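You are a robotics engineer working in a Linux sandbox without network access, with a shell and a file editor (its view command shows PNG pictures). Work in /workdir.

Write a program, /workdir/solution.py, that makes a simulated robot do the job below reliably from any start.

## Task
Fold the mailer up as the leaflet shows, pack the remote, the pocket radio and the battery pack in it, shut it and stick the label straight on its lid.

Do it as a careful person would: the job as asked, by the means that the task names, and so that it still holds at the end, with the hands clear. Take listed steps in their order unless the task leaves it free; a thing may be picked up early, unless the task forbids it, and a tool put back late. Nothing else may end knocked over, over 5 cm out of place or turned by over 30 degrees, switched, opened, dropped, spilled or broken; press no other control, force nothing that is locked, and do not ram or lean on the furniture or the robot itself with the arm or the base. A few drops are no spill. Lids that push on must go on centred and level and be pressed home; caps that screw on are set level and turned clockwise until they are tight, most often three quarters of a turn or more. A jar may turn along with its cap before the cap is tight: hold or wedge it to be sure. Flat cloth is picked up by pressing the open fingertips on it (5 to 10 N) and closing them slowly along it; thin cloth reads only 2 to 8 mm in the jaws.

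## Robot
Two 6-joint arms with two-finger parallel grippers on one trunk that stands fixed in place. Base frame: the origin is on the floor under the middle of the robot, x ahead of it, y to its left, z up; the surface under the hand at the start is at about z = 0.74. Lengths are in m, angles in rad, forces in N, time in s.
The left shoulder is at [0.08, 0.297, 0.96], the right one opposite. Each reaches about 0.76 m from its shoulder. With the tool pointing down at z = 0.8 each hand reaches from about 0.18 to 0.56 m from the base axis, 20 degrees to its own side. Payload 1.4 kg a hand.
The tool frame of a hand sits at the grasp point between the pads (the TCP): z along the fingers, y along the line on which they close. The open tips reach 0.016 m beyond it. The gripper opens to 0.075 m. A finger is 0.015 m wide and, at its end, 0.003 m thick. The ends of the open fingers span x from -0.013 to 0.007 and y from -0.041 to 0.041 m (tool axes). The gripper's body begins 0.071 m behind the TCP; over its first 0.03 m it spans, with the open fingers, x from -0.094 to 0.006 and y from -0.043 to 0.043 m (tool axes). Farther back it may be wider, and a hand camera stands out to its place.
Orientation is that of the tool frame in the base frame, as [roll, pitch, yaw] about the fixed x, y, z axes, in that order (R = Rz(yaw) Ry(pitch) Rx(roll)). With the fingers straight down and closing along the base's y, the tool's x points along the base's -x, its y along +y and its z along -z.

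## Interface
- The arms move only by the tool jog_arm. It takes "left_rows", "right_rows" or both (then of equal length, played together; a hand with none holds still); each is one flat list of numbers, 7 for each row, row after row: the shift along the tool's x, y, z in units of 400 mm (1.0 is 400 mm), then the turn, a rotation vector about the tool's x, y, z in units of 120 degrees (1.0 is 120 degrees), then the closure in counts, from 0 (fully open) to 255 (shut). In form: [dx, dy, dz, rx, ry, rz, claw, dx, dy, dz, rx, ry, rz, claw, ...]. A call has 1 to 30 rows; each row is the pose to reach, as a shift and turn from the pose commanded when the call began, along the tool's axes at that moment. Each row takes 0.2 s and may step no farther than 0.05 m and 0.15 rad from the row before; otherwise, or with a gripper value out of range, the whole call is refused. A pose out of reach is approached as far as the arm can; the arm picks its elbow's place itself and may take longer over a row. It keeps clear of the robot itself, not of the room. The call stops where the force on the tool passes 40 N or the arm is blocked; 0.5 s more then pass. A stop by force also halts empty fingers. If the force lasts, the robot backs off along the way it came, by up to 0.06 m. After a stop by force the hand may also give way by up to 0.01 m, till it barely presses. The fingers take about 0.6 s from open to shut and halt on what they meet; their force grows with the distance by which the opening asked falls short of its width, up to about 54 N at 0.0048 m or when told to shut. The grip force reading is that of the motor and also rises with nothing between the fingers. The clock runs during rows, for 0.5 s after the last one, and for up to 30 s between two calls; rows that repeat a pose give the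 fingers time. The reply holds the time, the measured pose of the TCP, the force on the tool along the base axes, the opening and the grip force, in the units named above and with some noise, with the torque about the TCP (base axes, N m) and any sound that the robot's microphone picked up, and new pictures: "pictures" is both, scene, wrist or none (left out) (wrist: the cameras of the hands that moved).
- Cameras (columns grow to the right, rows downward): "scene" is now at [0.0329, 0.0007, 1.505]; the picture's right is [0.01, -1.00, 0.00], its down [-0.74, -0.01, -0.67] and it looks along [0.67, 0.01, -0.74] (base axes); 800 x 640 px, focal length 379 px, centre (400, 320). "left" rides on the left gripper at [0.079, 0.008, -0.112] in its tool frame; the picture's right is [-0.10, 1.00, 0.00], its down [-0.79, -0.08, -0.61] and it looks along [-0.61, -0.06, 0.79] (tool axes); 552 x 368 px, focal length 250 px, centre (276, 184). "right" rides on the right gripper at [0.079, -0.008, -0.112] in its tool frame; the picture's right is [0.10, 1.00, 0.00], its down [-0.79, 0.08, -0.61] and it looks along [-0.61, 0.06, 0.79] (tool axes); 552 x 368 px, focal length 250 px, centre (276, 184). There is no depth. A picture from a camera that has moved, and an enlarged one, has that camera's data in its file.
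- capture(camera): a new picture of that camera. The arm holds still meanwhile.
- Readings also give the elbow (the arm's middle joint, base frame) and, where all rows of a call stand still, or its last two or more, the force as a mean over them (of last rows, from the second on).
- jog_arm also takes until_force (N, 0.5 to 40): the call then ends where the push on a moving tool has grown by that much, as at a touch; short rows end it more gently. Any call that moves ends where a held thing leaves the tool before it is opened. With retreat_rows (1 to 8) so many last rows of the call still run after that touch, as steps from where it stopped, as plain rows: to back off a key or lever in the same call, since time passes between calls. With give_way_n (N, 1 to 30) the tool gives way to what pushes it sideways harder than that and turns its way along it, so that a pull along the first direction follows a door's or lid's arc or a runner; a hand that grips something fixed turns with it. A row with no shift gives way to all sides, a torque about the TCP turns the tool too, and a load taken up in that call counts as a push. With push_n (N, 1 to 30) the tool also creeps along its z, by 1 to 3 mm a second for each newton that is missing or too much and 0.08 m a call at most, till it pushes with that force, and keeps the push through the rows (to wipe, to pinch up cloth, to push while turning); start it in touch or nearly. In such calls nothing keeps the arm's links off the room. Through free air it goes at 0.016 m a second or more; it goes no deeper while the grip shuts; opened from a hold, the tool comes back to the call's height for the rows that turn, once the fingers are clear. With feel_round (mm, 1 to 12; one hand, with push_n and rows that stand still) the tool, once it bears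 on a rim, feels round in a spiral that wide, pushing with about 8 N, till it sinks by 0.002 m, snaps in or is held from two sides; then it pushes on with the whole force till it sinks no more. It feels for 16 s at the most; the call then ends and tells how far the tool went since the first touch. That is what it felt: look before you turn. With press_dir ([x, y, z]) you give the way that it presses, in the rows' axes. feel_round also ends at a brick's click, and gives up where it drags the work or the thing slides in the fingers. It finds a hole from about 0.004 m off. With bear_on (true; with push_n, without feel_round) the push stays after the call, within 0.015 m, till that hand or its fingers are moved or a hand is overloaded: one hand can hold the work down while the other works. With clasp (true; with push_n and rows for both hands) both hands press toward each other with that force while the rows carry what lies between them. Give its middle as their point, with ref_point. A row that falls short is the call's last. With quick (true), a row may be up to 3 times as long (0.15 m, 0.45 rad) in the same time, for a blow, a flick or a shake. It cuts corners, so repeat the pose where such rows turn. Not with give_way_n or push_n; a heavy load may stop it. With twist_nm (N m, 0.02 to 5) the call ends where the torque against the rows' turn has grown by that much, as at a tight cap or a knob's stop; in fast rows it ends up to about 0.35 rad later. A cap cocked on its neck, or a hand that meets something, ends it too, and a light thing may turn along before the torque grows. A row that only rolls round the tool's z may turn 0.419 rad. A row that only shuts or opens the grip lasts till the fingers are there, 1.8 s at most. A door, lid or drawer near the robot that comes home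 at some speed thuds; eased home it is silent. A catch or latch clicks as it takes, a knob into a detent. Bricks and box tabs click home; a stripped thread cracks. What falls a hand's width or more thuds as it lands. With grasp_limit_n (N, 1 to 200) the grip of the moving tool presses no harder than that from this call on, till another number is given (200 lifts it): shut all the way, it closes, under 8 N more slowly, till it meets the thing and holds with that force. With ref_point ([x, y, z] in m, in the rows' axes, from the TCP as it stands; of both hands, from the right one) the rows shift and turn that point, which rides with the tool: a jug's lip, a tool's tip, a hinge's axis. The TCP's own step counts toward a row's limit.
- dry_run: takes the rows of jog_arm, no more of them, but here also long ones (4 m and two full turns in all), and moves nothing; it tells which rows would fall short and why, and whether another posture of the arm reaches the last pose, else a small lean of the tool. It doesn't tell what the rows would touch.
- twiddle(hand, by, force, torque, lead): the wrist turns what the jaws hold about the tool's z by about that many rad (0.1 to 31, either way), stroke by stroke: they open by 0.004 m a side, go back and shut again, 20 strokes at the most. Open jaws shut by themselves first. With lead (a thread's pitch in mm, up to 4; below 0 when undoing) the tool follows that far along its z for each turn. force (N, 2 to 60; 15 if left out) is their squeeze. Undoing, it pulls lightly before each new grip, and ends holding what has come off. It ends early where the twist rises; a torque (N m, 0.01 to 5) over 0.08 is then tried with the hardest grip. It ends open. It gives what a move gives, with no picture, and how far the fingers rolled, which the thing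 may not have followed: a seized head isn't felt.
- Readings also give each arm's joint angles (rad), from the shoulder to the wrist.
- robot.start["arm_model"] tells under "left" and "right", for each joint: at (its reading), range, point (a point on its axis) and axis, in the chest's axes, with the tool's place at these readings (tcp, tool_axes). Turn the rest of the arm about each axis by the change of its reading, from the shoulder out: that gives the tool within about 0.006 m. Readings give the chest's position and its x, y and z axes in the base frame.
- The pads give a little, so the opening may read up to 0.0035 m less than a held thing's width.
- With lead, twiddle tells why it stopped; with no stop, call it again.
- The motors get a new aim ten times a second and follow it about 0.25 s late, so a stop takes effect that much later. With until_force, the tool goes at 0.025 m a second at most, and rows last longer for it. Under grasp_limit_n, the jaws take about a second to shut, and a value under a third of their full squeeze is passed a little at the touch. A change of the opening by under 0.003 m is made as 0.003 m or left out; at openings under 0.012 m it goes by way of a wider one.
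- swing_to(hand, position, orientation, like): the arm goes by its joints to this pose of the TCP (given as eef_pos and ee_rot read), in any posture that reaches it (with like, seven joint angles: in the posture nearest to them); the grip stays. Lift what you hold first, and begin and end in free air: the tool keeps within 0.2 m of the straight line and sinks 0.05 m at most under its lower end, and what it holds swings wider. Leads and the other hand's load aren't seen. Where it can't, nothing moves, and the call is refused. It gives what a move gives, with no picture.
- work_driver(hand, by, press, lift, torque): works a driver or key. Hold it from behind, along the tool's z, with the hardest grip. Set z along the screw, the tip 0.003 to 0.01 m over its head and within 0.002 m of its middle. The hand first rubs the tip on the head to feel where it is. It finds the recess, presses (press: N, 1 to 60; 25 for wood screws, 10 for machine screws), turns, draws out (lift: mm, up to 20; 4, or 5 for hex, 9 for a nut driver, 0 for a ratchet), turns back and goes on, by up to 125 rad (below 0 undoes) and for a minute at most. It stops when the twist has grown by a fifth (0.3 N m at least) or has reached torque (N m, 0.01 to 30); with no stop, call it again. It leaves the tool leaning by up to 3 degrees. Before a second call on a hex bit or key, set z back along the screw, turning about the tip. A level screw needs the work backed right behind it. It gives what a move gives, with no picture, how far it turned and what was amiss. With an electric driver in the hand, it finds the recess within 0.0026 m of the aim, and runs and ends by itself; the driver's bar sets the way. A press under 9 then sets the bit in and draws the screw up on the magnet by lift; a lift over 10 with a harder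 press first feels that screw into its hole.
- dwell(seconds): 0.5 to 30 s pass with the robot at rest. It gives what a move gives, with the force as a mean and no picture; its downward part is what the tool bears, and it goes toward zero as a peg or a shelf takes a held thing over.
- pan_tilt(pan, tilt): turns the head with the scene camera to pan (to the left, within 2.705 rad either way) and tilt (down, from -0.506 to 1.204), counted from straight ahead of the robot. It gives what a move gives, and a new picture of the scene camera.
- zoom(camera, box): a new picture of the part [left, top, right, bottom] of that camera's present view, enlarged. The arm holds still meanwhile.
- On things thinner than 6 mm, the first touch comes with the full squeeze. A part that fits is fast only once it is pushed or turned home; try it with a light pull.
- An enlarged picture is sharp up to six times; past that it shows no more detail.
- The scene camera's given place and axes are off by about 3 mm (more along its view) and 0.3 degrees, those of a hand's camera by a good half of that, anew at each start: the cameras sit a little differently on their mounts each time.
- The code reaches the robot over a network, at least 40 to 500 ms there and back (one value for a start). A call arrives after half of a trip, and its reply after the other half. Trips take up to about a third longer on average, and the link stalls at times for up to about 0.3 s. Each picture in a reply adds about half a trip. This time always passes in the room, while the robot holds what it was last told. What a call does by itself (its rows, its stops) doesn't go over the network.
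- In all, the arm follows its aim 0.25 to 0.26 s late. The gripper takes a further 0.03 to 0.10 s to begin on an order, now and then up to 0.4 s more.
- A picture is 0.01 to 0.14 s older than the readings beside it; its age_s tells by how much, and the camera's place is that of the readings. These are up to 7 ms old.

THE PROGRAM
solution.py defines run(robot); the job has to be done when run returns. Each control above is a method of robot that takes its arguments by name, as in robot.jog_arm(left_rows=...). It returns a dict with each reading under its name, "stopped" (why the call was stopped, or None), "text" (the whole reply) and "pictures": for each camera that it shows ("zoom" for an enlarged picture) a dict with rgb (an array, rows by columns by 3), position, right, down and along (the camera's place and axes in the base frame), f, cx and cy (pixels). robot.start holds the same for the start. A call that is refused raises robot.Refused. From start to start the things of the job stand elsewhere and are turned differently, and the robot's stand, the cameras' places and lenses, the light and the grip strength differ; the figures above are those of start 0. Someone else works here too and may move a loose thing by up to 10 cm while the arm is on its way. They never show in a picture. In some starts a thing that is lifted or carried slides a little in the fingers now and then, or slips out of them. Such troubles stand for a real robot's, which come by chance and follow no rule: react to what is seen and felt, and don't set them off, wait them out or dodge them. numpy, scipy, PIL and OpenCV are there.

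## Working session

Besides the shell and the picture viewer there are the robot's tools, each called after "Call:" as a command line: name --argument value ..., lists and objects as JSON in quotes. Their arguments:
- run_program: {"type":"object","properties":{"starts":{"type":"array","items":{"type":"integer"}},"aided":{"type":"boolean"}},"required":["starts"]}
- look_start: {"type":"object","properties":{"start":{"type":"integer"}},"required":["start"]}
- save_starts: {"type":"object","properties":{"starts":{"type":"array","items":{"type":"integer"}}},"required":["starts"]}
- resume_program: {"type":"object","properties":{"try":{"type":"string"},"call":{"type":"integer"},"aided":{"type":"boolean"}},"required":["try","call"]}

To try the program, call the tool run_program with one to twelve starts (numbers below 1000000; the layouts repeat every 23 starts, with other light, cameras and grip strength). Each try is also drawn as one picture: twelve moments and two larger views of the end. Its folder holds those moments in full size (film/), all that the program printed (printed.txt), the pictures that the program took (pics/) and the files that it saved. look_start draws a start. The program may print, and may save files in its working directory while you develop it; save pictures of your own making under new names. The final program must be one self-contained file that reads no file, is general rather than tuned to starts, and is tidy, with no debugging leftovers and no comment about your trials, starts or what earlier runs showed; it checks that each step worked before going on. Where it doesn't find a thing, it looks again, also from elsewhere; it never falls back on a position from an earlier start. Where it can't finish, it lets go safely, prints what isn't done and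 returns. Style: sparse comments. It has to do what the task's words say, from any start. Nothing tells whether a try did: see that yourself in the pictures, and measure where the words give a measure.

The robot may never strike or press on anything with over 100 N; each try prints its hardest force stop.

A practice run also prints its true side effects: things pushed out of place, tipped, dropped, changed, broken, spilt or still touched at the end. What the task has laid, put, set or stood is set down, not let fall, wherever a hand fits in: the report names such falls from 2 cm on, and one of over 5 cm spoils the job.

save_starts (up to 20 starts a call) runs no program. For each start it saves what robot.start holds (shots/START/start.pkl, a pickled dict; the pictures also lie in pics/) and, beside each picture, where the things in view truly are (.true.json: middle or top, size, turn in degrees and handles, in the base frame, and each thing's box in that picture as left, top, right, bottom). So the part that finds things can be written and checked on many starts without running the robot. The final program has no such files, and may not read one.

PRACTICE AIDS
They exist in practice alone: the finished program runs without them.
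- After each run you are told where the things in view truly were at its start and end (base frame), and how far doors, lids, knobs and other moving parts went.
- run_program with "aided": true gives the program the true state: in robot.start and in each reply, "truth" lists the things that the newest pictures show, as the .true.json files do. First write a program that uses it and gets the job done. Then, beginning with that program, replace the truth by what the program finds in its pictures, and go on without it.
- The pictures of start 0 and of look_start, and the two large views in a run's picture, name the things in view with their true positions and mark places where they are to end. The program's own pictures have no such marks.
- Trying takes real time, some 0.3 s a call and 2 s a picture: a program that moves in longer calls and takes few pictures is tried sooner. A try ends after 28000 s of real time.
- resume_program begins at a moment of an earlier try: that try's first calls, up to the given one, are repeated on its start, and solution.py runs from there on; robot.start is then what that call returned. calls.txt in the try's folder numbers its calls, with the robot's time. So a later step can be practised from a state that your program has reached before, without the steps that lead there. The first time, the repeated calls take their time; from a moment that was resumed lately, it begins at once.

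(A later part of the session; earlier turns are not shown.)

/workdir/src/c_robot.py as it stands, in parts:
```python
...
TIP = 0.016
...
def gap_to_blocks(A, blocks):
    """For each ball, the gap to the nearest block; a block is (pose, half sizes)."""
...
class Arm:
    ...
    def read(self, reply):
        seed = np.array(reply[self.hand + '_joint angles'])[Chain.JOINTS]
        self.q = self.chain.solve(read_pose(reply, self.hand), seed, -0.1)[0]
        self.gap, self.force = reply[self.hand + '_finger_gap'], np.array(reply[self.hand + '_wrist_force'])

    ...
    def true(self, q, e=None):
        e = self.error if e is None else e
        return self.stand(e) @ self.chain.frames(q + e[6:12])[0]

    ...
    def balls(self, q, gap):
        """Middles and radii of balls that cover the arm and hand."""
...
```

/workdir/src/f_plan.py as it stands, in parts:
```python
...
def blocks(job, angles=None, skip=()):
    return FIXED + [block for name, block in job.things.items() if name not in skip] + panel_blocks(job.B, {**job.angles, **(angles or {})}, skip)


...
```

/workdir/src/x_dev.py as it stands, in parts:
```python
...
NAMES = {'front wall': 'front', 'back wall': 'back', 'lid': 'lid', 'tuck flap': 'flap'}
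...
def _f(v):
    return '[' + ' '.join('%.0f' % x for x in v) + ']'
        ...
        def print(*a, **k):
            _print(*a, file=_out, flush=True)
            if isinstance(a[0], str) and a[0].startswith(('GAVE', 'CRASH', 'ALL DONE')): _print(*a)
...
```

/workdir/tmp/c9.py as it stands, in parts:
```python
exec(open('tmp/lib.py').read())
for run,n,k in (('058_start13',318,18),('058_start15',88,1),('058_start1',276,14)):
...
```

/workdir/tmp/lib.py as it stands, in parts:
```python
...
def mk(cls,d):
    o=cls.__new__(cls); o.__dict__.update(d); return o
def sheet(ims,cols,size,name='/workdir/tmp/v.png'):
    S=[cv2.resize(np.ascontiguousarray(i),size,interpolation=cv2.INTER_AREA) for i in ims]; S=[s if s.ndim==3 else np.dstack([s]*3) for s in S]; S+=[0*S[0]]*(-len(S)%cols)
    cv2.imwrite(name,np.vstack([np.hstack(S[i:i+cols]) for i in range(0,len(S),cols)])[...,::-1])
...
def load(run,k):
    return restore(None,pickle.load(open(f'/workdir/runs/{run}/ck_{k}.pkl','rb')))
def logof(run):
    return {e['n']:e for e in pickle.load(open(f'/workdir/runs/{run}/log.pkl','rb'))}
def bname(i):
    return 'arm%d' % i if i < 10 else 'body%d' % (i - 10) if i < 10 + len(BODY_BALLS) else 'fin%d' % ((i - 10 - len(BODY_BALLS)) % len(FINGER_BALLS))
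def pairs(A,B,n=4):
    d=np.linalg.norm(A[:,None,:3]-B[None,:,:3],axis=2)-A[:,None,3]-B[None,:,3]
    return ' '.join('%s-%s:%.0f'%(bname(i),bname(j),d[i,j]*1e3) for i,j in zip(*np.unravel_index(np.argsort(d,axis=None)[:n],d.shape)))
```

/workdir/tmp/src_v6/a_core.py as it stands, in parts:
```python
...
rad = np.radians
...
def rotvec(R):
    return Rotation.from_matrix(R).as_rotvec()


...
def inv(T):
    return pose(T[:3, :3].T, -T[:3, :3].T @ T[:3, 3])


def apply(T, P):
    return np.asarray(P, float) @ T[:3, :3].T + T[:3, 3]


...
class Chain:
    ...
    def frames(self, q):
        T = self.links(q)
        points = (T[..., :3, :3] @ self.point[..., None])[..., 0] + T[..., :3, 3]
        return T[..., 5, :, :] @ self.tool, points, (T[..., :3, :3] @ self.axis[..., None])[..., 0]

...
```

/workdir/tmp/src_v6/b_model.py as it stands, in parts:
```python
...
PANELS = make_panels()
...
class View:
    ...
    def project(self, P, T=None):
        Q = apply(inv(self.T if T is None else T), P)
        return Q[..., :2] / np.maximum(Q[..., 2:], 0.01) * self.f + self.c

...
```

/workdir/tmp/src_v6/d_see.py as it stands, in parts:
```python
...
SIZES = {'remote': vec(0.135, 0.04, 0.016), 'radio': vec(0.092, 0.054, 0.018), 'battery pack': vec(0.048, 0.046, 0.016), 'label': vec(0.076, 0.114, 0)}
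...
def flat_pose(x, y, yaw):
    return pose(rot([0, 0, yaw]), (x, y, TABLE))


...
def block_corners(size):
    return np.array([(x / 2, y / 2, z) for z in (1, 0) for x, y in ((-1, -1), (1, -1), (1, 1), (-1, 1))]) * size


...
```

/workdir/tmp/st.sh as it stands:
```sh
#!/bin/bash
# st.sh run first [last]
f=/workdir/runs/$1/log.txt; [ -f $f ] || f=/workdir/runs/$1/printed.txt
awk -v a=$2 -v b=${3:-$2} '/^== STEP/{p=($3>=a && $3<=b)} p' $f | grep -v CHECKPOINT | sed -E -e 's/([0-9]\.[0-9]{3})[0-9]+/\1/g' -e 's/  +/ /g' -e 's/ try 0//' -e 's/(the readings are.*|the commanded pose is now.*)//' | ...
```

```bash
cd /workdir && grep -E "wingL|lid=" runs/061_start42/log.txt | cut -c1-150 | head -30; cat > tmp/c10.py <<'E'
exec(open('tmp/lib.py').read())
run='061_start42'
L=logof(run); job=load(run,15)
for i in list(range(336,345))+list(range(406,413)):
    e=L[i]; a=job.left
    t={x['name']:x for x in e['truth'] or []}
    ang={NAMES[n.replace('mailer ','')]:round(x['now']) for n,x in t.items() if n.replace('mailer ','') in NAMES and 'now' in x}
    q=e['left']['q']; b=a.balls(q,e['left']['gap'])
    job.angles.update(ang)
    bl=blocks(job); names = ['table', 'stand'] + [n for n in job.things] + [n for n in PANELS for _ in range(1 + n.startswith('wing'))]
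    g={}
    for nm,B in zip(names,bl):
        v=gap_to_blocks(b,[B])
        if v.min()<0.006: g[nm]='%.0f/%s'%(v.min()*1e3,bname(v.argmin()))
    r=job.right; print(i,q.round(2),{k:ang.get(k) for k in ('back','lid','wingL','flap','outerL','topL','innerL','bearL')},g,pairs(b,r.balls(e['right']['q'],0),1))
job=load(run,18)
for i in range(462,484):
    if i not in L: continue
    e=L[i]; a=job.left
    print(i,e['name'],'q',e['left']['q'].round(2),'aim',e['left']['aim_q'].round(2),_f(apply(a.true(e['left']['q']),[0,0,TIP])*1e3),_f(apply(a.true(e['left']['aim_q']),[0,0,TIP])*1e3),e['left']['F'],e['stopped'])
E
python3 tmp/c10.py
```

```text
125 under l [-98 213 50] aim [-103 217 51] F [-0 4 -0] (431 3 -88 t7) wingL=3 front=20
127 hold r [0 21 2] aim [45 -43 -69] F [1 -3 14] (432 3 -88) wingL=11 back=8 lid=4
128 lifted l [-98 26 173] aim [-94 17 175] F [-1 6 -1] (432 3 -88) back=94 wingL=16 lid=7
132 LOOK16 try 0 share 0.90  at [433 -1 -88] moved [-0 -0 -0] err [1 -4 -0] back:45/44 | back=44 wingL=10 lid=1
  choose the lid l [0.0, 58.0, -90.0] room -4 slack 0.42 wingL:-4@2/fin9
188 over (np.float64(199.21841903517483), np.float64(137.1553832391606)) l [-56 -79 140] aim [-58 -82 139] F [1 4 -0] (392 4 -90) lid=7
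192 slide 93 [94 133] trim [15 -9 12] l [-35 3 73] aim [-36 5 67] F [-3 -6 2] (392 4 -90) lid=4
194 slide 63 [63 134] trim [21 -13 16] l [-29 23 49] aim [-31 23 39] F [-1 -0 3] (392 4 -90) lid=1
225 LOOK28 try 0 share 0.92  at [386 -0 -87] moved [-7 -0 2] err [2 -3 -0] bearL:32/24 | bearL=24 wingL=7 back=87
  choose an ear l [10.0, -35.0, 63.0, 90.0] room 1 slack 0.28 wingL:1@14/body2 fearL:1@14/fin12
298 upright r [78 53 153] aim [75 38 149] F [1 -1 1] (389 40 -91 t1) wingR=-4 lid=5 bearR=88 back=91
430 leant l [-73 134 126] aim [-78 131 118] F [0 -3 2] (390 55 -90) lid=-44
432 LOOK51 try 0 share 0.92  at [391 51 -91] moved [-0 -0 -0] err [1 -4 -1] lid:-24/-22 | lid=-22
336 [-0.09  0.33  2.35  0.12  0.76 -0.16] {'back': None, 'lid': None, 'wingL': None, 'flap': None, 'outerL': 57, 'topL': 26, 'innerL': 9, 'bearL': 88} {'innerL': '0/fin1'} fin1-fin13:128
337 [0.13 0.2  2.4  0.05 1.02 0.1 ] {'back': None, 'lid': None, 'wingL': 7, 'flap': None, 'outerL': 85, 'topL': 26, 'innerL': 9, 'bearL': 89} {'innerL': '1/fin1'} fin1-fin13:92
338 [0.28 0.2  2.37 0.09 1.26 0.25] {'back': None, 'lid': None, 'wingL': None, 'flap': None, 'outerL': 90, 'topL': 95, 'innerL': 9, 'bearL': 90} {'fearL': '3/fin1', 'outerL': '5/fin1', 'topL': '-0/fin1', 'innerL': '-1/fin1'} fin12-fin13:79
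339 [0.34 0.19 2.35 0.12 1.36 0.3 ] {'back': None, 'lid': None, 'wingL': None, 'flap': None, 'outerL': 90, 'topL': 99, 'innerL': 9, 'bearL': 90} {'fearL': '3/fin1', 'outerL': '5/fin1', 'topL': '-0/fin1', 'innerL': '-2/fin1'} fin12-fin13:74
340 [0.36 0.19 2.34 0.13 1.39 0.31] {'back': None, 'lid': None, 'wingL': None, 'flap': None, 'outerL': 90, 'topL': 100, 'innerL': 9, 'bearL': 90} {'fearL': '2/fin1', 'outerL': '5/fin1', 'topL': '-0/fin1', 'innerL': '-2/fin1'} fin12-fin13:72
341 [0.42 0.2  2.3  0.2  1.51 0.36] {'back': None, 'lid': None, 'wingL': None, 'flap': None, 'outerL': 90, 'topL': 100, 'innerL': 9, 'bearL': 90} {'fearL': '3/fin1', 'outerL': '6/fin1', 'topL': '0/fin1', 'innerL': '-2/fin1'} fin12-fin13:65
342 [0.55 0.27 2.18 0.36 1.77 0.46] {'back': None, 'lid': None, 'wingL': None, 'flap': None, 'outerL': 90, 'topL': 101, 'innerL': 13, 'bearL': 90} {'fearL': '4/fin1', 'topL': '2/fin0', 'innerL': '-4/fin1'} arm7-arm7:31
343 [0.56 0.25 2.16 0.41 1.81 0.45] {'back': None, 'lid': None, 'wingL': None, 'flap': None, 'outerL': 87, 'topL': 89, 'innerL': 10, 'bearL': 89} {'fearL': '4/fin1', 'topL': '1/fin1', 'innerL': '-0/fin1'} arm7-arm7:31
344 [0.56 0.25 2.16 0.41 1.8  0.45] {'back': None, 'lid': None, 'wingL': None, 'flap': None, 'outerL': 88, 'topL': 88, 'innerL': 10, 'bearL': 89} {'fearL': '4/fin1', 'topL': '1/fin1', 'innerL': '-0/fin1'} arm7-arm7:31
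406 [-0.07  0.32  2.44 -0.1   0.76 -0.13] {'back': None, 'lid': None, 'wingL': None, 'flap': None, 'outerL': 67, 'topL': 64, 'innerL': 9, 'bearL': 88} {} fin1-fin13:114
407 [ 0.11  0.21  2.5  -0.17  1.    0.08] {'back': None, 'lid': None, 'wingL': 7, 'flap': None, 'outerL': 89, 'topL': 71, 'innerL': 9, 'bearL': 90} {'outerL': '5/fin1', 'topL': '5/fin1'} fin1-fin13:88
408 [ 0.28  0.18  2.5  -0.16  1.25  0.23] {'back': None, 'lid': None, 'wingL': None, 'flap': None, 'outerL': 90, 'topL': 99, 'innerL': 18, 'bearL': 90} {'fearL': '2/fin0', 'outerL': '3/fin3', 'topL': '-0/fin3', 'innerL': '-4/fin0'} fin12-fin13:68
409 [ 0.34  0.19  2.49 -0.15  1.34  0.28] {'back': None, 'lid': None, 'wingL': None, 'flap': None, 'outerL': 90, 'topL': 100, 'innerL': 26, 'bearL': 90} {'fearL': '2/fin3', 'outerL': '6/fin3', 'topL': '1/fin3', 'innerL': '-4/fin3'} fin12-fin13:60
410 [ 0.37  0.2   2.49 -0.14  1.39  0.3 ] {'back': None, 'lid': None, 'wingL': None, 'flap': None, 'outerL': 90, 'topL': 100, 'innerL': 37, 'bearL': 90} {'fearL': '2/fin6', 'outerL': '3/fin6', 'topL': '-1/fin6', 'innerL': '-3/fin3'} fin12-fin13:59
411 [ 0.43  0.22  2.47 -0.1   1.51  0.35] {'back': None, 'lid': None, 'wingL': None, 'flap': None, 'outerL': 90, 'topL': 100, 'innerL': 50, 'bearL': 90} {'front': '5/fin9', 'fearL': '-1/fin6', 'outerL': '3/fin5', 'topL': '-3/fin5', 'innerL': '-6/fin6'} fin15-fin13:53
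412 [0.57 0.3  2.37 0.04 1.74 0.48] {'back': None, 'lid': None, 'wingL': None, 'flap': None, 'outerL': 90, 'topL': 99, 'innerL': 53, 'bearL': 90} {'front': '-5/fin9', 'innerL': '-5/fin2'} arm7-arm7:11
465 jog_arm q [-0.23  1.17  0.73  0.61  1.34 -0.36] aim [-0.25  1.16  0.73  0.61  1.34 -0.37] [680 415 798] [681 421 807] [10.3  1.6 -1.5] None
466 jog_arm q [-0.91 -0.06  1.82  1.31  1.56 -0.29] aim [-0.92 -0.06  1.82  1.31  1.55 -0.29] [199 469 978] [200 470 980] [4.  3.7 2. ] None
469 jog_arm q [-0.25  1.16  0.76  0.6   1.34 -0.37] aim [-0.25  1.16  0.73  0.61  1.34 -0.37] [679 422 801] [681 421 807] [-14.6  -3.7   0.1] None
470 jog_arm q [-0.24  1.36  0.42  0.62  1.35 -0.35] aim [-0.24  1.46  0.36  0.68  1.34 -0.35] [722 427 797] [704 422 747] [-22.   -5.5  12.9] None
471 jog_arm q [-0.24  1.34  0.52  0.6   1.35 -0.35] aim [-0.24  1.43  0.46  0.61  1.34 -0.35] [708 424 773] [702 422 741] [-9.6 -2.9 -4.6] stopped in row 1 (left hand): the force on the tool passed its limit at 40 N (the readings are from after the stop); the commanded pose is now the measured one
472 jog_arm q [-0.24  1.34  0.56  0.59  1.35 -0.35] aim [-0.24  1.34  0.52  0.6   1.35 -0.35] [699 422 759] [708 424 773] [-27.4  -7.9  -5.5] None
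473 jog_arm q [-0.24  1.35  0.55  0.59  1.35 -0.35] aim [-0.24  1.34  0.52  0.6   1.35 -0.35] [700 422 760] [708 424 773] [-28.9  -7.4  -4. ] None
474 jog_arm q [-0.29  0.76  1.05  0.61  1.32 -0.39] aim [-0.28  0.83  1.    0.67  1.33 -0.39] [638 433 922] [632 430 895] [11.9  2.9  1.6] None
475 jog_arm q [-0.96 -0.14  1.9   1.21  1.48 -0.33] aim [-0.92 -0.06  1.82  1.31  1.55 -0.29] [205 473 973] [200 470 980] [-1.8 -0.7  0.4] None
478 jog_arm q [-0.24  1.14  0.64  0.6   1.34 -0.36] aim [-0.25  1.16  0.73  0.61  1.34 -0.37] [709 424 854] [681 421 807] [-17.4  -4.2  -1.1] None
479 jog_arm q [-0.24  1.08  0.64  0.55  1.33 -0.36] aim [-0.24  1.14  0.64  0.6   1.34 -0.36] [724 424 896] [709 424 854] [-16.5  -3.5  -3.2] None
480 jog_arm q [-0.24  1.08  0.65  0.54  1.33 -0.36] aim [-0.24  1.14  0.64  0.6   1.34 -0.36] [724 423 898] [709 424 854] [-3.9 -1.4 -1.5] None
481 jog_arm q [-0.29  0.53  1.05  0.59  1.29 -0.4 ] aim [-0.29  0.63  0.97  0.68  1.29 -0.4 ] [635 427 1054] [637 429 1016] [11.2  2.1  4.9] None
482 jog_arm q [-0.96 -0.13  1.91  1.21  1.49 -0.33] aim [-0.92 -0.06  1.82  1.31  1.55 -0.29] [203 471 970] [200 470 980] [1.1 1.6 1.4] None
```

```bash
cd /workdir && ls runs/061_start42 | head -50; ls runs/061_start42/film; grep -E "^(4[67][0-9]|34[0-4])\b" runs/061_start42/calls.txt | cut -c1-160
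```

```text
calls.txt
ck_1.pkl
ck_10.pkl
ck_11.pkl
ck_12.pkl
ck_13.pkl
ck_14.pkl
ck_15.pkl
ck_16.pkl
ck_17.pkl
ck_18.pkl
ck_2.pkl
ck_3.pkl
ck_4.pkl
ck_5.pkl
ck_6.pkl
ck_7.pkl
ck_8.pkl
ck_9.pkl
film
film.png
log.pkl
log.txt
pics
printed.txt
sheet0.jpg
sheet1.jpg
sheet2.jpg
sheet3.jpg
sheet4.jpg
solution.py
v114.pkl
v114.png
v120.pkl
v120.png
v132.pkl
v132.png
v142.pkl
v142.png
v151.pkl
v151.png
v160.pkl
v160.png
v169.pkl
v169.png
v176.pkl
v176.png
v179.pkl
v179.png
v18.pkl
00_0s.png
01_33s.png
02_75s.png
03_117s.png
04_166s.png
05_236s.png
06_303s.png
07_425s.png
08_600s.png
09_740s.png
10_866s.png
11_982s.png
340 694.0 s jog_arm
341 697.0 s jog_arm
342 698.1 s jog_arm
343 699.5 s jog_arm
344 700.7 s jog_arm
460 903.1 s jog_arm
461 908.5 s jog_arm
462 908.6 s zoom
463 909.0 s zoom
464 909.1 s zoom
465 913.2 s jog_arm
466 917.2 s jog_arm
467 917.3 s zoom
468 917.6 s zoom
469 921.7 s jog_arm
470 923.5 s jog_arm
471 924.4 s jog_arm
472 925.2 s jog_arm
473 925.9 s jog_arm
474 927.7 s jog_arm
475 931.1 s jog_arm
476 931.2 s zoom
477 931.6 s zoom
478 935.8 s jog_arm
479 936.8 s jog_arm
```

```bash
cd /workdir && cat > tmp/c10.py <<'E'
exec(open('tmp/lib.py').read())
run='061_start42'
L=logof(run); job=load(run,18); a=job.left
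print(a.chain.range.round(2))
for i in list(range(438,484)):
    if i not in L: continue
    e=L[i]; P=a.chain.frames(e['left']['q'])[0]; O=e['left']['order']
    W=P@inv(O)
    print(i,e['name'],'d',_f((P[:3,3]-O[:3,3])*1e3),'rot',np.degrees(rotvec(W[:3,:3])).round(1),'O',_f(O[:3,3]*1e3),'F',e['left']['F'],repr(e['text'][-90:]) if i in(470,471,472,473,474) else '')
E
python3 tmp/c10.py; grep -n "" runs/061_start42/log.txt | sed -n '/STEP 18/,$p' | grep '!' | cut -c1-400
```

```text
[[-2.58  3.02]
 [-1.54  2.06]
 [ 0.03  3.05]
 [-1.54  1.54]
 [ 0.03  3.11]
 [-2.06  2.06]]
440 jog_arm d [-2 0 -1] rot [-0.1  0.6 -0.3] O [443 399 819] F [-4.  -1.2  0.3] 
441 jog_arm d [1 0 15] rot [-0.3 -0.4 -0.4] O [438 401 758] F [1.4 2.  5.5] 
442 jog_arm d [5 -1 20] rot [-0.6 -1.4 -0.5] O [439 402 751] F [-0.2  0.9 11. ] 
443 jog_arm d [17 1 21] rot [-0.7 -3.8 -0.1] O [439 402 751] F [ 0.2  0.5 10.5] 
444 jog_arm d [11 -1 20] rot [-1.  -2.6 -0.3] O [439 402 751] F [-2.3 -1.7  9.6] 
445 jog_arm d [-3 -4 -8] rot [-0.7  0.4 -0.4] O [443 404 799] F [-0.7  1.9 -3.5] 
446 jog_arm d [2 1 -4] rot [-0.   0.2 -0.1] O [191 488 995] F [1.6 1.1 1.4] 
449 jog_arm d [-4 -3 -3] rot [-0.1  0.3 -0.4] O [502 437 819] F [-3.  -0.9  1.2] 
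450 jog_arm d [1 -1 2] rot [ 0.1 -0.1 -0.3] O [498 440 757] F [-2.4 -1.4  2.9] 
451 jog_arm d [-1 -3 0] rot [-0.1  0.3 -0.4] O [500 443 760] F [-4.1 -2.3  1.4] 
452 jog_arm d [1 -2 -1] rot [-0.1  0.2 -0.3] O [500 443 760] F [-9.  -2.7  1.3] 
453 jog_arm d [-3 -1 -10] rot [-0.4  1.1 -0.3] O [502 442 799] F [ 0.2 -0.6 -3.3] 
454 jog_arm d [1 -1 -7] rot [-0.2  1.1  0.3] O [475 292 999] F [-3.2  0.8 -3.2] 
455 jog_arm d [-0 2 -2] rot [0.  0.3 0.1] O [417 37 867] F [-4.   3.5  0.5] 
456 jog_arm d [-1 0 -3] rot [ 0.1  0.3 -0.1] O [416 36 791] F [0.5 1.  0.5] 
457 jog_arm d [-4 2 -6] rot [-0.1  0.8 -0. ] O [421 35 797] F [-2.2  1.4  0. ] 
458 jog_arm d [-3 -0 -2] rot [-0.1  0.6 -0. ] O [419 36 774] F [0.2 0.4 1.8] 
459 jog_arm d [4 -2 4] rot [-0.4 -1.1  0.2] O [414 37 770] F [0.5 0.5 1.7] 
460 jog_arm d [-2 1 -7] rot [0.3 0.6 0.1] O [418 36 872] F [-0.2  0.2 -2.2] 
461 jog_arm d [-1 3 -0] rot [ 0.2  0.7 -0.7] O [192 488 995] F [3.8 2.9 2.9] 
465 jog_arm d [-2 -4 -7] rot [-0.2  1.   0.4] O [672 427 828] F [10.3  1.6 -1.5] 
466 jog_arm d [1 0 -2] rot [-0.4  0.4 -0.9] O [191 488 995] F [4.  3.7 2. ] 
469 jog_arm d [-4 3 -5] rot [-0.   0.5  0.5] O [672 427 828] F [-14.6  -3.7   0.1] 
470 jog_arm d [17 6 56] rot [ 1.7 -6.   0.1] O [692 428 765] F [-22.   -5.5  12.9] '0.0004, -0.0002, 1.0]]\nhead pan, tilt: [0.007, 1.059]\nstops so far: 3, the hardest at 42 N'
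471 jog_arm d [4 4 30] rot [ 0.8 -2.   0.3] O [692 428 766] F [-9.6 -2.9 -4.6] 'at 40 N (the readings are from after the stop); the commanded pose is now the measured one'
472 jog_arm d [-7 -2 -14] rot [-0.5  1.8 -0. ] O [696 431 796] F [-27.4  -7.9  -5.5] '0.0], [0.0, 0.0, 1.0]]\nhead pan, tilt: [0.007, 1.059]\nstops so far: 4, the hardest at 42 N'
473 jog_arm d [-7 -2 -14] rot [-0.5  1.8 -0. ] O [696 431 796] F [-28.9  -7.4  -4. ] '0.0], [0.0, 0.0, 1.0]]\nhead pan, tilt: [0.007, 1.059]\nstops so far: 4, the hardest at 42 N'
474 jog_arm d [6 1 27] rot [ 0.9 -4.6  0. ] O [620 440 919] F [11.9  2.9  1.6] '0.0], [0.0, 0.0, 1.0]]\nhead pan, tilt: [0.007, 1.059]\nstops so far: 4, the hardest at 42 N'
475 jog_arm d [5 5 -5] rot [ 2.3 -6.5 -0.8] O [191 488 995] F [-1.8 -0.7  0.4] 
478 jog_arm d [24 5 50] rot [ 1.7 -6.9  0.2] O [672 427 828] F [-17.4  -4.2  -1.1] 
479 jog_arm d [10 2 36] rot [ 1.  -5.   0.1] O [698 430 884] F [-16.5  -3.5  -3.2] 
480 jog_arm d [11 1 38] rot [ 1.1 -5.2  0.1] O [698 430 884] F [-3.9 -1.4 -1.5] 
481 jog_arm d [-3 -3 38] rot [ 1.3 -6.2  0.2] O [620 439 1042] F [11.2  2.1  4.9] 
482 jog_arm d [3 3 -8] rot [ 1.5 -5.9 -0.7] O [191 488 995] F [1.1 1.6 1.4] 
302:  ! 471 jog_arm ['stopped in row 1 (left hand): the force on the tool passed its limit at 40 N (the readings are from after the stop); the commanded pose is now the measured one']
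```

View /workdir/runs/061_start42/film/11_982s.png

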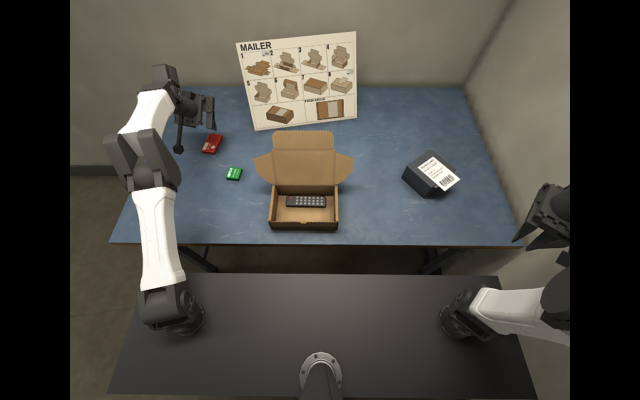

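```bash
cd /workdir && cat > tmp/c10.py <<'E'
exec(open('tmp/lib.py').read())
ims=[]
for n in (465,469,440,449):
    d=pickle.load(open(f'runs/061_start42/v{n}.pkl','rb')); im=cv2.imread(f'runs/061_start42/v{n}.png')[...,::-1].copy()
    v=mk(View,d['view']); v.rgb=im
    t={x['name'].replace('pocket ',''):x for x in d['truth']}[d['name']]
    Ft=flat_pose(*t['centre'][:2],rad(t['yaw']))
    for F,c in ((d['F'],(0,255,0)),(Ft,(255,255,0))):
        C=block_corners(SIZES[d['name']])
        for k in (0,4): cv2.polylines(im,[v.project(apply(F,C[k:k+4])).round().astype(np.int32)],True,c,1)
    ims.append(im); print(v.T[:3,3])
sheet(ims,2,(552,368))
E
python3 tmp/c10.py; grep -n "def find_thing" -A62 src/d_see.py
```

```text
[0.5478 0.4422 0.8627]
[0.5456 0.4488 0.8643]
[0.434  0.3157 0.9294]
[0.4965 0.3495 0.9273]
216:def find_thing(view, mask, name, low, high, shun=(), z=TABLE):
217-    """Pose of the middle of the thing's underside, or None; it is sought between low and high, off the blocks to shun."""
218-    size = SIZES[name]
219-    points, evidence = block_corners(size), looks_like(view, name)
220-    for T, half in shun:
221-        fill_hull(evidence, view, apply(T, block_corners(2 * half) - half[2] * UP), -1)
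222-
223-    def resampled(step, low, high):
224-        plan = Plan(view, z + size[2] / 2, step, low, high)
225-        seen = plan.of(1 - mask)
226-        return plan, cv2.morphologyEx(plan.of(np.where(mask, -1, evidence)), cv2.MORPH_CLOSE, plan.disc(0.011)) * seen, seen
227-
228-    def placed(x):
229-        return shifted(flat_pose(*x), (z - TABLE) * UP)
230-
231-    def outline(x):
232-        shape = np.zeros(score.shape, np.uint8)
233-        return cv2.fillConvexPoly(shape, cv2.convexHull(np.round(16 * plan.cells(apply(placed(x), points))).astype(np.int32)), 1, shift=4)
234-
235-    def covered(x):
236-        shape = outline(x)
237-        return cv2.mean(score, shape)[0] * cv2.countNonZero(shape)
238-    plan, score, _ = resampled(0.002, low, high)
239-    T = plan.match(score, [points[:4, :2]], rad(np.arange(0, 180, 6)), 0.012)[1]
240-    plan, score, seen = resampled(0.0005, T[:2, 3] - 0.09, T[:2, 3] + 0.09)
241-    score = cv2.GaussianBlur(score, (0, 0), 4)
242-    x = climb(covered, np.r_[T[:2, 3], yaw_of(T)], (0.002, 0.002, 0.04), 4)
243-    shape = outline(x)
244-    ring = cv2.dilate(shape, plan.disc(0.024)) - shape
245-    within, around = (cv2.mean(score, m)[0] / (cv2.mean(seen, m)[0] + 0.01) for m in (shape, ring))
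246-    return placed(x) if cv2.mean(seen, shape)[0] > 0.35 and within > 0.35 and around < -0.3 else None
247-
248-
249-def find_fingertips(arm, views):
250-    """Where the open fingertips show in a hand camera, from pictures with different backgrounds."""
251-    bright = np.percentile([v.rgb.astype(np.float32).sum(2) for v in views], 75, axis=0).astype(np.float32)
252-    found = []
253-    for s in (-1, 1):
254-        point = vec(0.006, s * (arm.gap / 2 + 0.001), 0.0145)
255-        grid = np.stack(np.meshgrid(np.arange(-12, 12, 0.2), np.arange(-9, 12, 0.2)), -1) + views[0].project(point, arm.mount)
256-        patch = views[0].sample(bright, grid)
257-        dark = patch < (np.percentile(patch[-15:], 10) + np.median(patch[:10])) / 2
258-        _, labels = cv2.connectedComponents(dark.astype(np.uint8))
259-        finger = labels == np.bincount(labels[-1][dark[-1]], minlength=1).argmax()
260-        top = np.argmax(finger.sum(1) >= 8)
261-        if 0 < top < 90:
262-            found.append((point, vec(grid[top:top + 5][finger[top:top + 5], 0].mean(), grid[top, 0, 1])))
263-    return [(point, (uv - views[0].c) / views[0].f) for point, uv in found]
```

View /workdir/tmp/v.png

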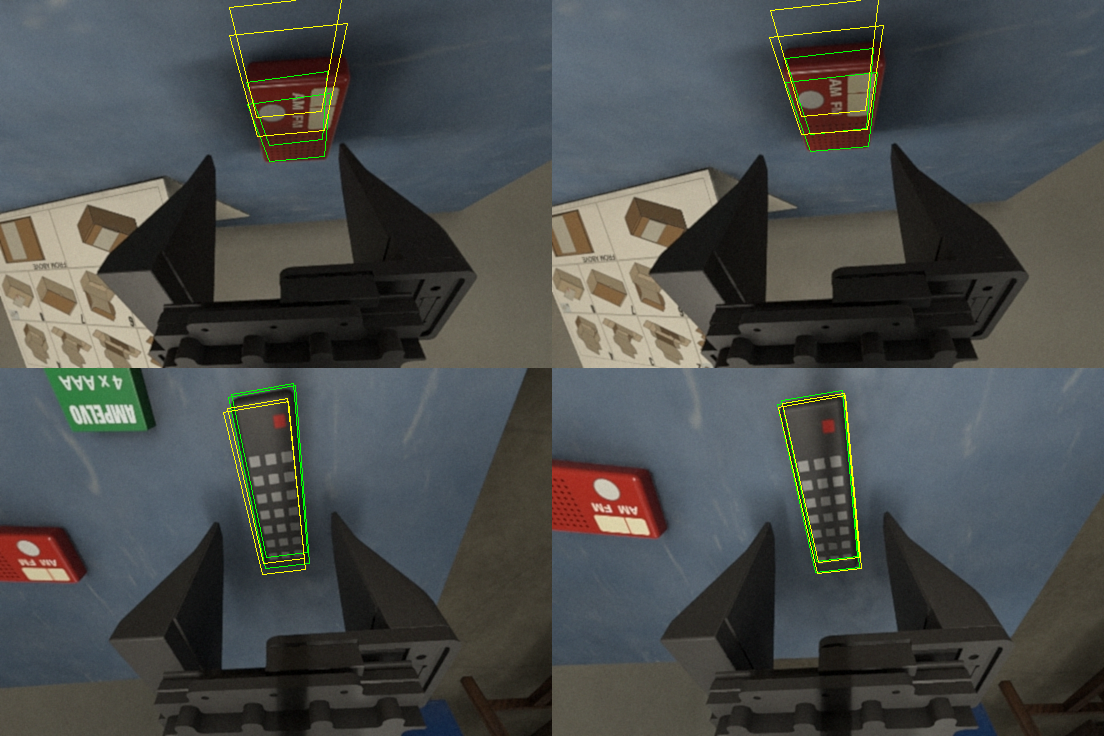

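```bash
cd /workdir && for f in runs/05[0-9]_*/log.txt runs/06*/log.txt; do grep -E -A4 "choose the (radio|remote|battery pack) l" $f | awk -v f=$f '/choose/{if(s)print s; s=""; split($0,a,"slack "); if (a[2]+0<0.62) s=f" "substr($0,14,70); n=0; next} s!=""{n++; if(n<=2) s=s" || "substr($0,1,70)} END{if(s)print s}'; done | sed -e 's/runs.//' -e 's/.log.txt//' | cut -c1-230 | head -40
```

```text
052_start0 battery pack l [0.0, 0.0, 0.0, 24.0, -1.0, 0.0] room 28 slack 0.55 || 29 THING6 battery pack [623 304 122] true [619 300 748 -148 0]  || 32 gripped battery pack 0.0455 l [206 189 5] aim [207 190 6] F [4 -2 0
052_start0 remote l [0.0, 0.0, 0.0, 0.0, -1.0, 0.0] room 2 slack 0.47 innerR:2@3/ || 352 THING47 remote [485 505 93] true [486 502 748 -87 0]  || 355 gripped remote 0.0395 l [-452 112 3] aim [-453 112 5] F [-0 -1 2] 
052_start0 radio l [0.0, 0.0, 0.0, 24.0, -1.0, -0.018] room 2 slack 0.31 front:2@ || 368 THING52 radio [665 395 10] true [659 389 749 9 0]  || 370 gripped radio 0.0536 l [-332 264 5] aim [-332 266 7] F [0 -4 1] (3
052_start1 remote l [0.0, 0.0, 0.0, 0.0, 1.0, 0.0] room 29 slack 0.50 || 29 THING6 remote [468 438 169] true [476 436 748 -10 0]  || 32 gripped remote 0.0393 l [-298 -112 3] aim [-298 -112 3] F [-3 1 0] 
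052_start1 radio l [0.0, 0.0, 0.0, 0.0, -1.0, 0.0] room 29 slack 0.47 || 42 THING9 radio [310 435 127] true [316 432 749 -54 0]  || 44 gripped radio 0.0538 l [-204 -243 2] aim [-207 -242 4] F [-1 1 -1] 
052_start10 radio l [0.0, 0.0, 0.0, 0.0, 1.0, 0.0] room 15 slack 0.28 || 29 THING6 radio [308 229 137] true [324 232 749 -46 0]  || 31 THING7 radio [358 232 131] true [363 236 749 -48 0] 
052_start10 radio l [0.0, 0.0, 0.0, 0.0, 1.0, 0.0] room 29 slack 0.28 || 32 THING8 radio [355 233 133] true [363 236 749 -48 0]  || 35 gripped radio 0.0538 l [-341 -14 2] aim [-342 -13 3] F [1 1 1] (391
052_start10 battery pack l [1.0, 0.0, 0.0, -12.0, -1.0, 0.0] room 24 slack 0.31 || 44 THING11 battery pack [536 109 -1] true [539 112 748 -2 0]  || 46 gripped battery pack 0.0475 l [-207 159 3] aim [-207 160 5] F [-1 -
052_start10 radio l [2.0, 0.0, 0.0, 12.0, -1.0, 0.0] room -4 slack 0.29 lid:-4@3/a || 310 THING50 radio [481 336 135] true [486 341 749 -45 0]  || 313 gripped radio 0.0536 l [-291 85 4] aim [-293 83 4] F [1 -2 0] (397
052_start10 battery pack l [0.0, 0.0, 0.0, 12.0, -1.0, 0.0] room -0 slack 0.45 fro || 324 THING55 battery pack [444 481 43] true [446 480 748 44 0]  || 326 gripped battery pack 0.0454 l [-436 44 5] aim [-436 44 5] F [0 -1 
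052_start2 remote l [0.0, 0.0, 0.0, -12.0, 1.0, 0.0] room 29 slack 0.51 || 29 THING6 remote [553 327 130] true [558 328 748 -49 0]  || 32 gripped remote 0.0395 l [-361 -75 3] aim [-360 -76 5] F [-1 2 0] (4
052_start2 radio l [2.0, 10.0, 14.0, 24.0, 1.0, -0.018] room 13 slack 0.11 || 42 THING9 radio [674 243 93] true [673 246 749 -87 0]  || 45 gripped radio 0.0566 l [-365 58 12] aim [-365 57 7] F [-1 2 1] (427
052_start2 battery pack l [1.0, 0.0, 0.0, -12.0, -1.0, 0.0] room 24 slack 0.51 || 56 THING12 battery pack [357 210 81] true [362 213 748 -10 0]  || 59 gripped battery pack 0.0471 l [-154 -175 5] aim [-155 -175 5] F [0 
052_start3 radio l [2.0, 0.0, 0.0, 0.0, -1.0, 0.0] room 29 slack 0.32 || 29 THING6 radio [386 293 164] true [390 290 749 164 0]  || 32 gripped radio 0.0537 l [-313 -110 4] aim [-314 -111 5] F [-0 2 -0] 
052_start3 battery pack l [0.0, 0.0, 0.0, 0.0, -1.0, 0.0] room 29 slack 0.37 || 41 THING9 battery pack [502 278 28] true [504 274 748 28 0]  || 44 gripped battery pack 0.0453 l [-333 6 4] aim [-334 5 4] F [1 -3 1] 
052_start3 radio l [0.0, 0.0, 0.0, 12.0, -1.0, 0.0] room 2 slack 0.38 || 289 THING45 radio [482 383 45] true [484 377 749 -134 0]  || 292 gripped radio 0.0537 l [-336 89 4] aim [-337 91 6] F [-0 1 -0] (39
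052_start3 battery pack l [0.0, 0.0, 0.0, 12.0, -1.0, 0.0] room -1 slack 0.53 fro || 304 THING50 battery pack [324 341 45] true [327 337 748 45 0]  || 307 gripped battery pack 0.0451 l [-292 -69 5] aim [-293 -66 5] F [1 -
052_start5 remote l [0.0, 0.0, 0.0, -34.0, -1.0, 0.0] room 11 slack 0.04 || 29 THING6 remote None true [586 256 748 99 0]  || 32 gripped remote 0.0394 l [-272 262 7] aim [-275 262 7] F [-1 9 0] (3
052_start5 battery pack l [0.0, 0.0, 0.0, 0.0, -1.0, 0.0] room 29 slack 0.37 || 42 THING9 battery pack [491 222 45] true [488 218 748 -44 0]  || 45 gripped battery pack 0.0473 l [-252 161 3] aim [-253 163 3] F [0 0 
052_start6 remote l [0.0, 0.0, 0.0, 0.0, 1.0, 0.0] room 29 slack 0.31 || 29 THING6 remote [404 375 84] true [408 365 748 -96 0]  || 31 gripped remote 0.0394 l [-328 391 2] aim [-327 393 4] F [-0 1 0] (4
052_start6 battery pack l [0.0, 0.0, 0.0, 12.0, -1.0, 0.0] room 29 slack 0.32 || 41 THING9 battery pack [582 235 167] true [583 234 748 78 0]  || 44 gripped battery pack 0.0473 l [-100 376 4] aim [-100 378 5] F [1 1 
052_start6 radio l [0.0, 0.0, 0.0, 12.0, -1.0, 0.0] room 3 slack 0.31 || 402 THING54 radio [317 374 76] true [323 372 749 76 0]  || 405 gripped radio 0.0534 l [-326 -120 5] aim [-326 -117 6] F [-1 -1 1]
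052_start6 battery pack l [0.0, 0.0, 0.0, 12.0, -1.0, 0.0] room -0 slack 0.49 fro || 417 THING59 battery pack [518 318 0] true [521 316 748 90 0]  || 420 gripped battery pack 0.0473 l [-274 82 3] aim [-278 84 7] F [0 0 0
052_start7 remote l [0.0, -10.0, 0.0, 0.0, 1.0, 0.0] room 25 slack 0.41 || 29 THING6 remote [579 295 92] true [583 295 748 92 0]  || 32 gripped remote 0.0407 l [-366 196 7] aim [-366 194 3] F [1 -1 0] (4
052_start7 radio l [0.0, 0.0, 0.0, 0.0, 1.0, 0.0] room 29 slack 0.55 || 42 THING9 radio [305 281 96] true [312 284 749 96 0]  || 45 gripped radio 0.0538 l [-372 -79 3] aim [-372 -79 4] F [-0 1 0] (41
052_start7 battery pack l [0.0, 0.0, 0.0, 24.0, -1.0, 0.0] room 28 slack 0.30 || 55 THING12 battery pack [565 151 49] true [566 155 748 -42 0]  || 57 gripped battery pack 0.0475 l [-226 168 4] aim [-224 170 7] F [-4 -
052_start8 radio l [2.0, 0.0, 0.0, 0.0, -1.0, 0.0] room 29 slack 0.59 || 29 THING6 radio [341 310 158] true [337 304 749 157 0]  || 31 gripped radio 0.0536 l [-1 -262 2] aim [-3 -262 4] F [-1 1 2] (468 
052_start9 battery pack l [0.0, 0.0, 0.0, 0.0, -1.0, 0.0] room 29 slack 0.39 || 29 THING6 battery pack [452 241 52] true [455 232 748 -128 0]  || 32 gripped battery pack 0.0451 l [-369 -158 4] aim [-369 -159 4] F [-0
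052_start9 remote l [2.0, 0.0, 0.0, 43.0, -1.0, 0.0] room 13 slack 0.55 || 41 THING9 remote [681 235 171] true [683 225 748 171 0]  || 44 gripped remote 0.0394 l [-472 44 7] aim [-471 45 8] F [3 -6 2] (424
052_start9 radio l [0.0, -10.0, 0.0, 43.0, -1.0, -0.018] room 18 slack 0.34 || 54 THING12 radio [681 95 8] true [689 88 749 -171 0]  || 57 gripped radio 0.055 l [-337 96 12] aim [-336 94 9] F [0 -1 1] (424 
058_start1 remote l [0.0, 0.0, 0.0, 0.0, 1.0, 0.0] room 29 slack 0.50 || 29 THING6 remote [470 439 169] true [476 436 748 -10 0]  || 31 gripped remote 0.0393 l [-297 -113 2] aim [-298 -112 4] F [-2 2 0] 
058_start1 radio l [0.0, 0.0, 0.0, 0.0, -1.0, 0.0] room 29 slack 0.48 || 40 THING9 radio [310 433 126] true [316 432 749 -54 0]  || 42 gripped radio 0.0538 l [-204 -243 3] aim [-206 -241 4] F [0 -0 1] (
058_start13 battery pack l [0.0, 0.0, 0.0, 0.0, -1.0, 0.0] room 28 slack 0.47 || 37 THING8 battery pack [471 226 36] true [471 227 748 -144 0]  || 40 gripped battery pack 0.0451 l [-265 202 4] aim [-266 202 4] F [2 4 
058_start13 radio l [0.0, 0.0, 0.0, 0.0, -1.0, 0.0] room -23 slack 0.25 stand:-23@
058_start13 radio l [0.0, 10.0, 14.0, 0.0, -1.0, 0.0] room -5 slack 0.25 topR:-5@3 || 317 THING46 radio [234 340 37] true [238 340 749 36 0]  ||   ! 318 jog_arm ['stopped in row 4 (left hand): the force on the tool 
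058_start13 radio l [0.0, 0.0, 0.0, 0.0, -1.0, 0.0] room -23 slack 0.25 stand:-23@
058_start13 radio l [0.0, 10.0, 14.0, 0.0, -1.0, 0.0] room -5 slack 0.25 topR:-5@3 || 325 THING49 radio [234 339 38] true [238 340 749 36 0]  || 328 gripped radio 0.0575 l [-290 -161 7] aim [-291 -161 4] F [-1 4 2] 
058_start13 battery pack l [0.0, 0.0, 0.0, 12.0, -1.0, 0.0] room -1 slack 0.60 fro || 339 THING54 battery pack [482 279 46] true [481 279 748 -134 0]  || 341 gripped battery pack 0.0451 l [-239 86 4] aim [-238 89 5] F [0 1 2
058_start14 radio l [0.0, 0.0, 0.0, 0.0, -1.0, 0.0] room 29 slack 0.34 || 41 THING9 radio [490 219 68] true [491 216 749 69 0]  || 43 gripped radio 0.0535 l [-314 -89 1] aim [-315 -89 4] F [2 -2 -0] (4
058_start14 battery pack l [0.0, 0.0, 0.0, -43.0, 1.0, 0.0] room 2 slack 0.08 || 52 THING12 battery pack [594 28 146] true [648 -1 748 -24 0]  || 54 THING13 battery pack [646 -2 156] true [648 -1 748 -24 0] 
```

```bash
cd /workdir && W=150 tmp/st.sh 061_start35 25 26 | grep -vE "^[0-9]+ +r |THING|PEEK" | head -90
```

```text
== STEP 25 shut the lid
444 LOOK64 share 0.94 at [424 58 -87] moved [-1 -0 -1] err [-2 -2 -0] | 
 choose the tuck flap l [0.0, 30.0, 0.0] room 13 slack 0.36
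 choose the lid r [0.0, 30.0, 0.0] room 16 slack 0.32
446 lead 2 39 trim [4 0 1] l [-1 34 223] aim [-0 34 221] F [3 8 3] (426 60 -87) flap=42 lid=2
447 lead 13 45 trim [1 0 1] l [-2 10 214] aim [-1 6 212] F [4 8 3] (426 60 -87) flap=47 lid=10
448 lead 23 51 trim [-1 -0 1] l [-1 -19 197] aim [-3 -26 192] F [2 5 3] (426 60 -87) flap=54 lid=20
449 lead 34 58 trim [-3 -0 0] l [-1 -43 173] aim [-4 -50 167] F [-1 -0 1] (426 60 -87) flap=62 lid=31
450 lead 45 64 trim [-4 -0 -0] l [-1 -62 147] aim [-5 -67 140] F [2 4 5] (426 60 -87) flap=66 lid=43 wingR=88
453 tuck 48 78 trim [-0 -0 3] l [-4 -69 127] aim [-10 -62 123] F [2 0 1] (426 60 -87) flap=70 lid=52
454 tuck 50 92 trim [0 0 4] l [-4 -61 117] aim [-12 -45 120] F [3 -0 3] (426 60 -87) flap=90
455 tuck 52 104 trim [-3 -0 1] l [-5 -51 114] aim [-12 -32 122] F [1 -4 2] (426 60 -87) flap=107
456 tuck 54 113 trim [-12 -1 -8] l [-5 -39 113] aim [-10 -25 123] F [1 -4 4] (426 60 -87) flap=126 lid=49
457 tuck 56 114 trim [-20 -1 -15] l [-6 -42 107] aim [-9 -34 113] F [-1 -3 4] (426 60 -87) 
458 tuck 62 113 trim [-23 -1 -17] l [-9 -50 89] aim [-8 -44 97] F [0 -1 2] (426 60 -87) flap=119 lid=52
459 tuck 68 112 trim [-25 -1 -25] l [-7 -50 84] aim [-6 -49 85] F [1 2 5] (426 60 -87) lid=41 flap=69
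460 tuck 73 108 trim [-25 -2 -25] l [-7 -54 66] aim [-4 -54 66] F [-1 0 3] (375 58 -97) lid=26
shut the lid: the left hand did not arrive
471 LOOK65 share 0.10 at [380 86 -91] moved [-44 28 -4] err [19 2 18] lid:70/nan flap:98/64 | flap=64
472 LOOK66 try 1 share 0.88 at [359 82 -109] moved [-65 25 -22] err [-2 -2 -0] lid:21/nan flap:65/64 | 
476 clamped 0.002 l [-52 -66 40] aim [-52 -64 40] F [1 -2 2] (362 84 -109) lid=21 flap=79
478 LOOK67 share 0.66 at [360 82 -110] moved [1 -0 -0] err [-2 -2 -1] flap:68/79 | 
479 LOOK68 try 1 share 0.68 at [360 82 -110] moved [1 -0 -0] err [-2 -2 -1] | 
481 carried l [-55 -70 37] aim [-84 -97 1] F [-1 -3 20] (424 52 -90) 
482 LOOK69 share 0.95 at [423 50 -90] moved [-4 -0 -0] err [-1 -2 -0] | 
487 LOOK70 share 0.96 at [423 50 -90] moved [0 -0 -0] err [-2 -2 -0] | 
 choose the tuck flap l [0.0, 30.0, 0.0] room 14 slack 0.39
 choose the lid r [0.0, 30.0, 0.0] room 15 slack 0.46
489 lead 20 63 trim [4 -0 7] l [-5 -24 184] aim [-4 -24 183] F [-1 1 3] (425 52 -90) flap=71 wingR=84
490 lead 27 64 trim [5 -0 9] l [-5 -32 180] aim [-5 -32 180] F [2 4 1] (425 52 -90) lid=25
491 lead 33 64 trim [2 -0 7] l [-6 -40 174] aim [-5 -42 172] F [2 4 1] (425 52 -90) lid=28
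492 lead 39 64 trim [-1 0 5] l [-6 -50 162] aim [-5 -53 159] F [3 7 2] (425 52 -90) flap=77 lid=32
493 lead 45 64 trim [-3 0 4] l [-5 -60 148] aim [-5 -64 145] F [1 3 1] (425 52 -90) flap=81 lid=36 wingR=87
496 tuck 48 78 trim [-4 0 6] l [-7 -62 129] aim [-9 -60 128] F [2 2 1] (425 52 -90) flap=91 lid=40
497 tuck 50 92 trim [-9 0 4] l [-10 -53 122] aim [-12 -49 124] F [3 3 1] (425 52 -90) flap=102
498 tuck 52 104 trim [-15 0 -4] l [-10 -48 118] aim [-11 -41 122] F [1 -0 1] (425 52 -90) flap=110
499 tuck 54 113 trim [-23 0 -14] l [-9 -40 116] aim [-10 -36 120] F [-2 -2 2] (425 52 -90) flap=120
 ! 500 jog_arm ['stopped in row 2 (right hand): the arm was blocked; 
shut the lid: a hand met something
509 LOOK71 share 0.95 at [412 49 -91] moved [-11 -1 -1] err [-1 -3 -1] lid:30/nan | 
 choose the tuck flap l [0.0, 30.0, 0.0] room 14 slack 0.36
 choose the lid r [0.0, 30.0, 0.0] room 15 slack 0.59
511 lead 30 65 trim [4 -0 7] l [-5 -42 167] aim [-5 -41 168] F [1 1 2] (413 52 -90) flap=80 lid=28
512 lead 33 65 trim [4 -0 8] l [-5 -45 168] aim [-5 -44 168] F [2 7 1] (413 52 -90) 
513 lead 37 64 trim [3 -0 7] l [-5 -50 163] aim [-5 -49 163] F [3 5 2] (413 52 -90) 
514 lead 41 64 trim [1 -0 6] l [-5 -55 157] aim [-5 -56 155] F [2 7 0] (413 52 -90) 
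515 lead 45 64 trim [-0 0 5] l [-4 -61 147] aim [-5 -62 146] F [-1 0 2] (413 52 -90) flap=83 lid=33
518 tuck 48 78 trim [-1 0 6] l [-7 -62 129] aim [-9 -58 129] F [2 1 0] (413 52 -90) flap=89 lid=42
519 tuck 50 92 trim [-5 0 5] l [-10 -55 120] aim [-12 -46 124] F [5 3 0] (413 52 -90) flap=100
520 tuck 52 104 trim [-8 0 2] l [-12 -51 114] aim [-11 -37 124] F [1 -1 1] (413 52 -90) flap=109 lid=55
521 tuck 54 113 trim [-11 0 -1] l [-13 -48 106] aim [-9 -30 124] F [-1 -3 3] (413 52 -90) flap=123 lid=59
522 tuck 56 114 trim [-12 0 -3] l [-13 -49 100] aim [-9 -32 120] F [0 -2 2] (413 52 -90) lid=62
523 tuck 62 113 trim [-14 0 -6] l [-12 -52 90] aim [-7 -36 110] F [-1 -2 2] (413 52 -90) lid=67
524 tuck 68 112 trim [-16 0 -9] l [-13 -54 78] aim [-5 -40 97] F [0 -2 2] (413 52 -90) lid=74
525 tuck 73 108 trim [-19 0 -12] l [-12 -56 66] aim [-4 -45 83] F [-1 -2 3] (413 52 -90) lid=78
527 over l [0 -15 119] aim [-0 -16 119] F [-2 -4 0] (413 52 -90) lid=88 flap=92
530 home l [-8 -42 65] aim [-23 -62 39] F [-3 -2 12] (413 52 -90) lid=92 flap=88
534 LOOK72 share 0.96 at [412 49 -91] moved [-0 -0 0] err [-1 -2 -1] lid:90/nan flap:90/nan | 
== STEP 26 stick the label on
 choose the label r [-15.0, -1.0, 30.0, 40.0] room 15 slack 0.04
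 label [[0.672, -0.371, 0.824], -50.0, 0, [0.815, 0.834]] 0.000
 label [[0.678, -0.369, 0.87], -52.0, 45, [0.83, 0.909]] 0.000
 label [[0.445, 0.026, 0.86], -89.0, 53, [0.816, 0.905]] 0.000
 choose a place to hold the mailer l [-20.0, 25.0, 180.0, 35.0, 0.0] room 21 slack 0.99
550 hold l [20 23 68] aim [-4 1 33] F [0 2 11] (411 52 -91) 
 label [[0.417, 0.023, 0.807], -90.0, 2, [0.805, 0.809]] 0.014
 ! 559 jog_arm ['stopped in row 4 (right hand): the force on the tool passed its limit at 40 N (
stick the label on: a hand met something
564 LOOK79 share 0.87 at [409 49 -91] moved [-2 0 -0] err [-2 -3 -0] | 
stick the label on: the label was not found
578 LOOK86 share 0.87 at [409 49 -91] moved [0 -0 -0] err [-2 -3 -0] | 
stick the label on: the label was not found
592 LOOK93 share 0.87 at [409 49 -91] moved [0 -0 -0] err [-2 -3 -0] | 
stick the label on: the label was not found
606 LOOK100 share 0.87 at [409 49 -91] moved [0 0 -0] err [-2 -3 -0] | 
 choose the label r [0.0, -1.0, 50.0, 40.0] room 13 slack 0.68
 label [[0.433, 0.027, 0.806], -87.0, 2, [0.804, 0.809]] 0.0
 label [[0.433, 0.027, 0.806], -87.0, 2, [0.804, 0.809]] 0.0
 label [[0.433, 0.027, 0.806], -87.0, 2, [0.804, 0.809]] 0.0
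 choose a place to hold the mailer l [-20.0, 25.0, 180.0, 35.0, 0.0] room 14 slack 0.99
627 hold l [18 23 67] aim [-4 1 33] F [0 0 10] (425 55 -87) 
 label [[0.433, 0.027, 0.806], -87.0, 2, [0.804, 0.809]] 0.014
 label [[0.433, 0.027, 0.806], -87.0, 2, [0.804, 0.809]] 0.0
 label [[0.433, 0.027, 0.806], -87.0, 2, [0.804, 0.809]] 0.0
 label [[0.433, 0.027, 0.806], -87.0, 2, [0.804, 0.809]] 0.051
646 LOOK113 share 0.86 at [423 52 -88] moved [14 3 4] err [-2 -3 -1] | 
ALL DONE
```

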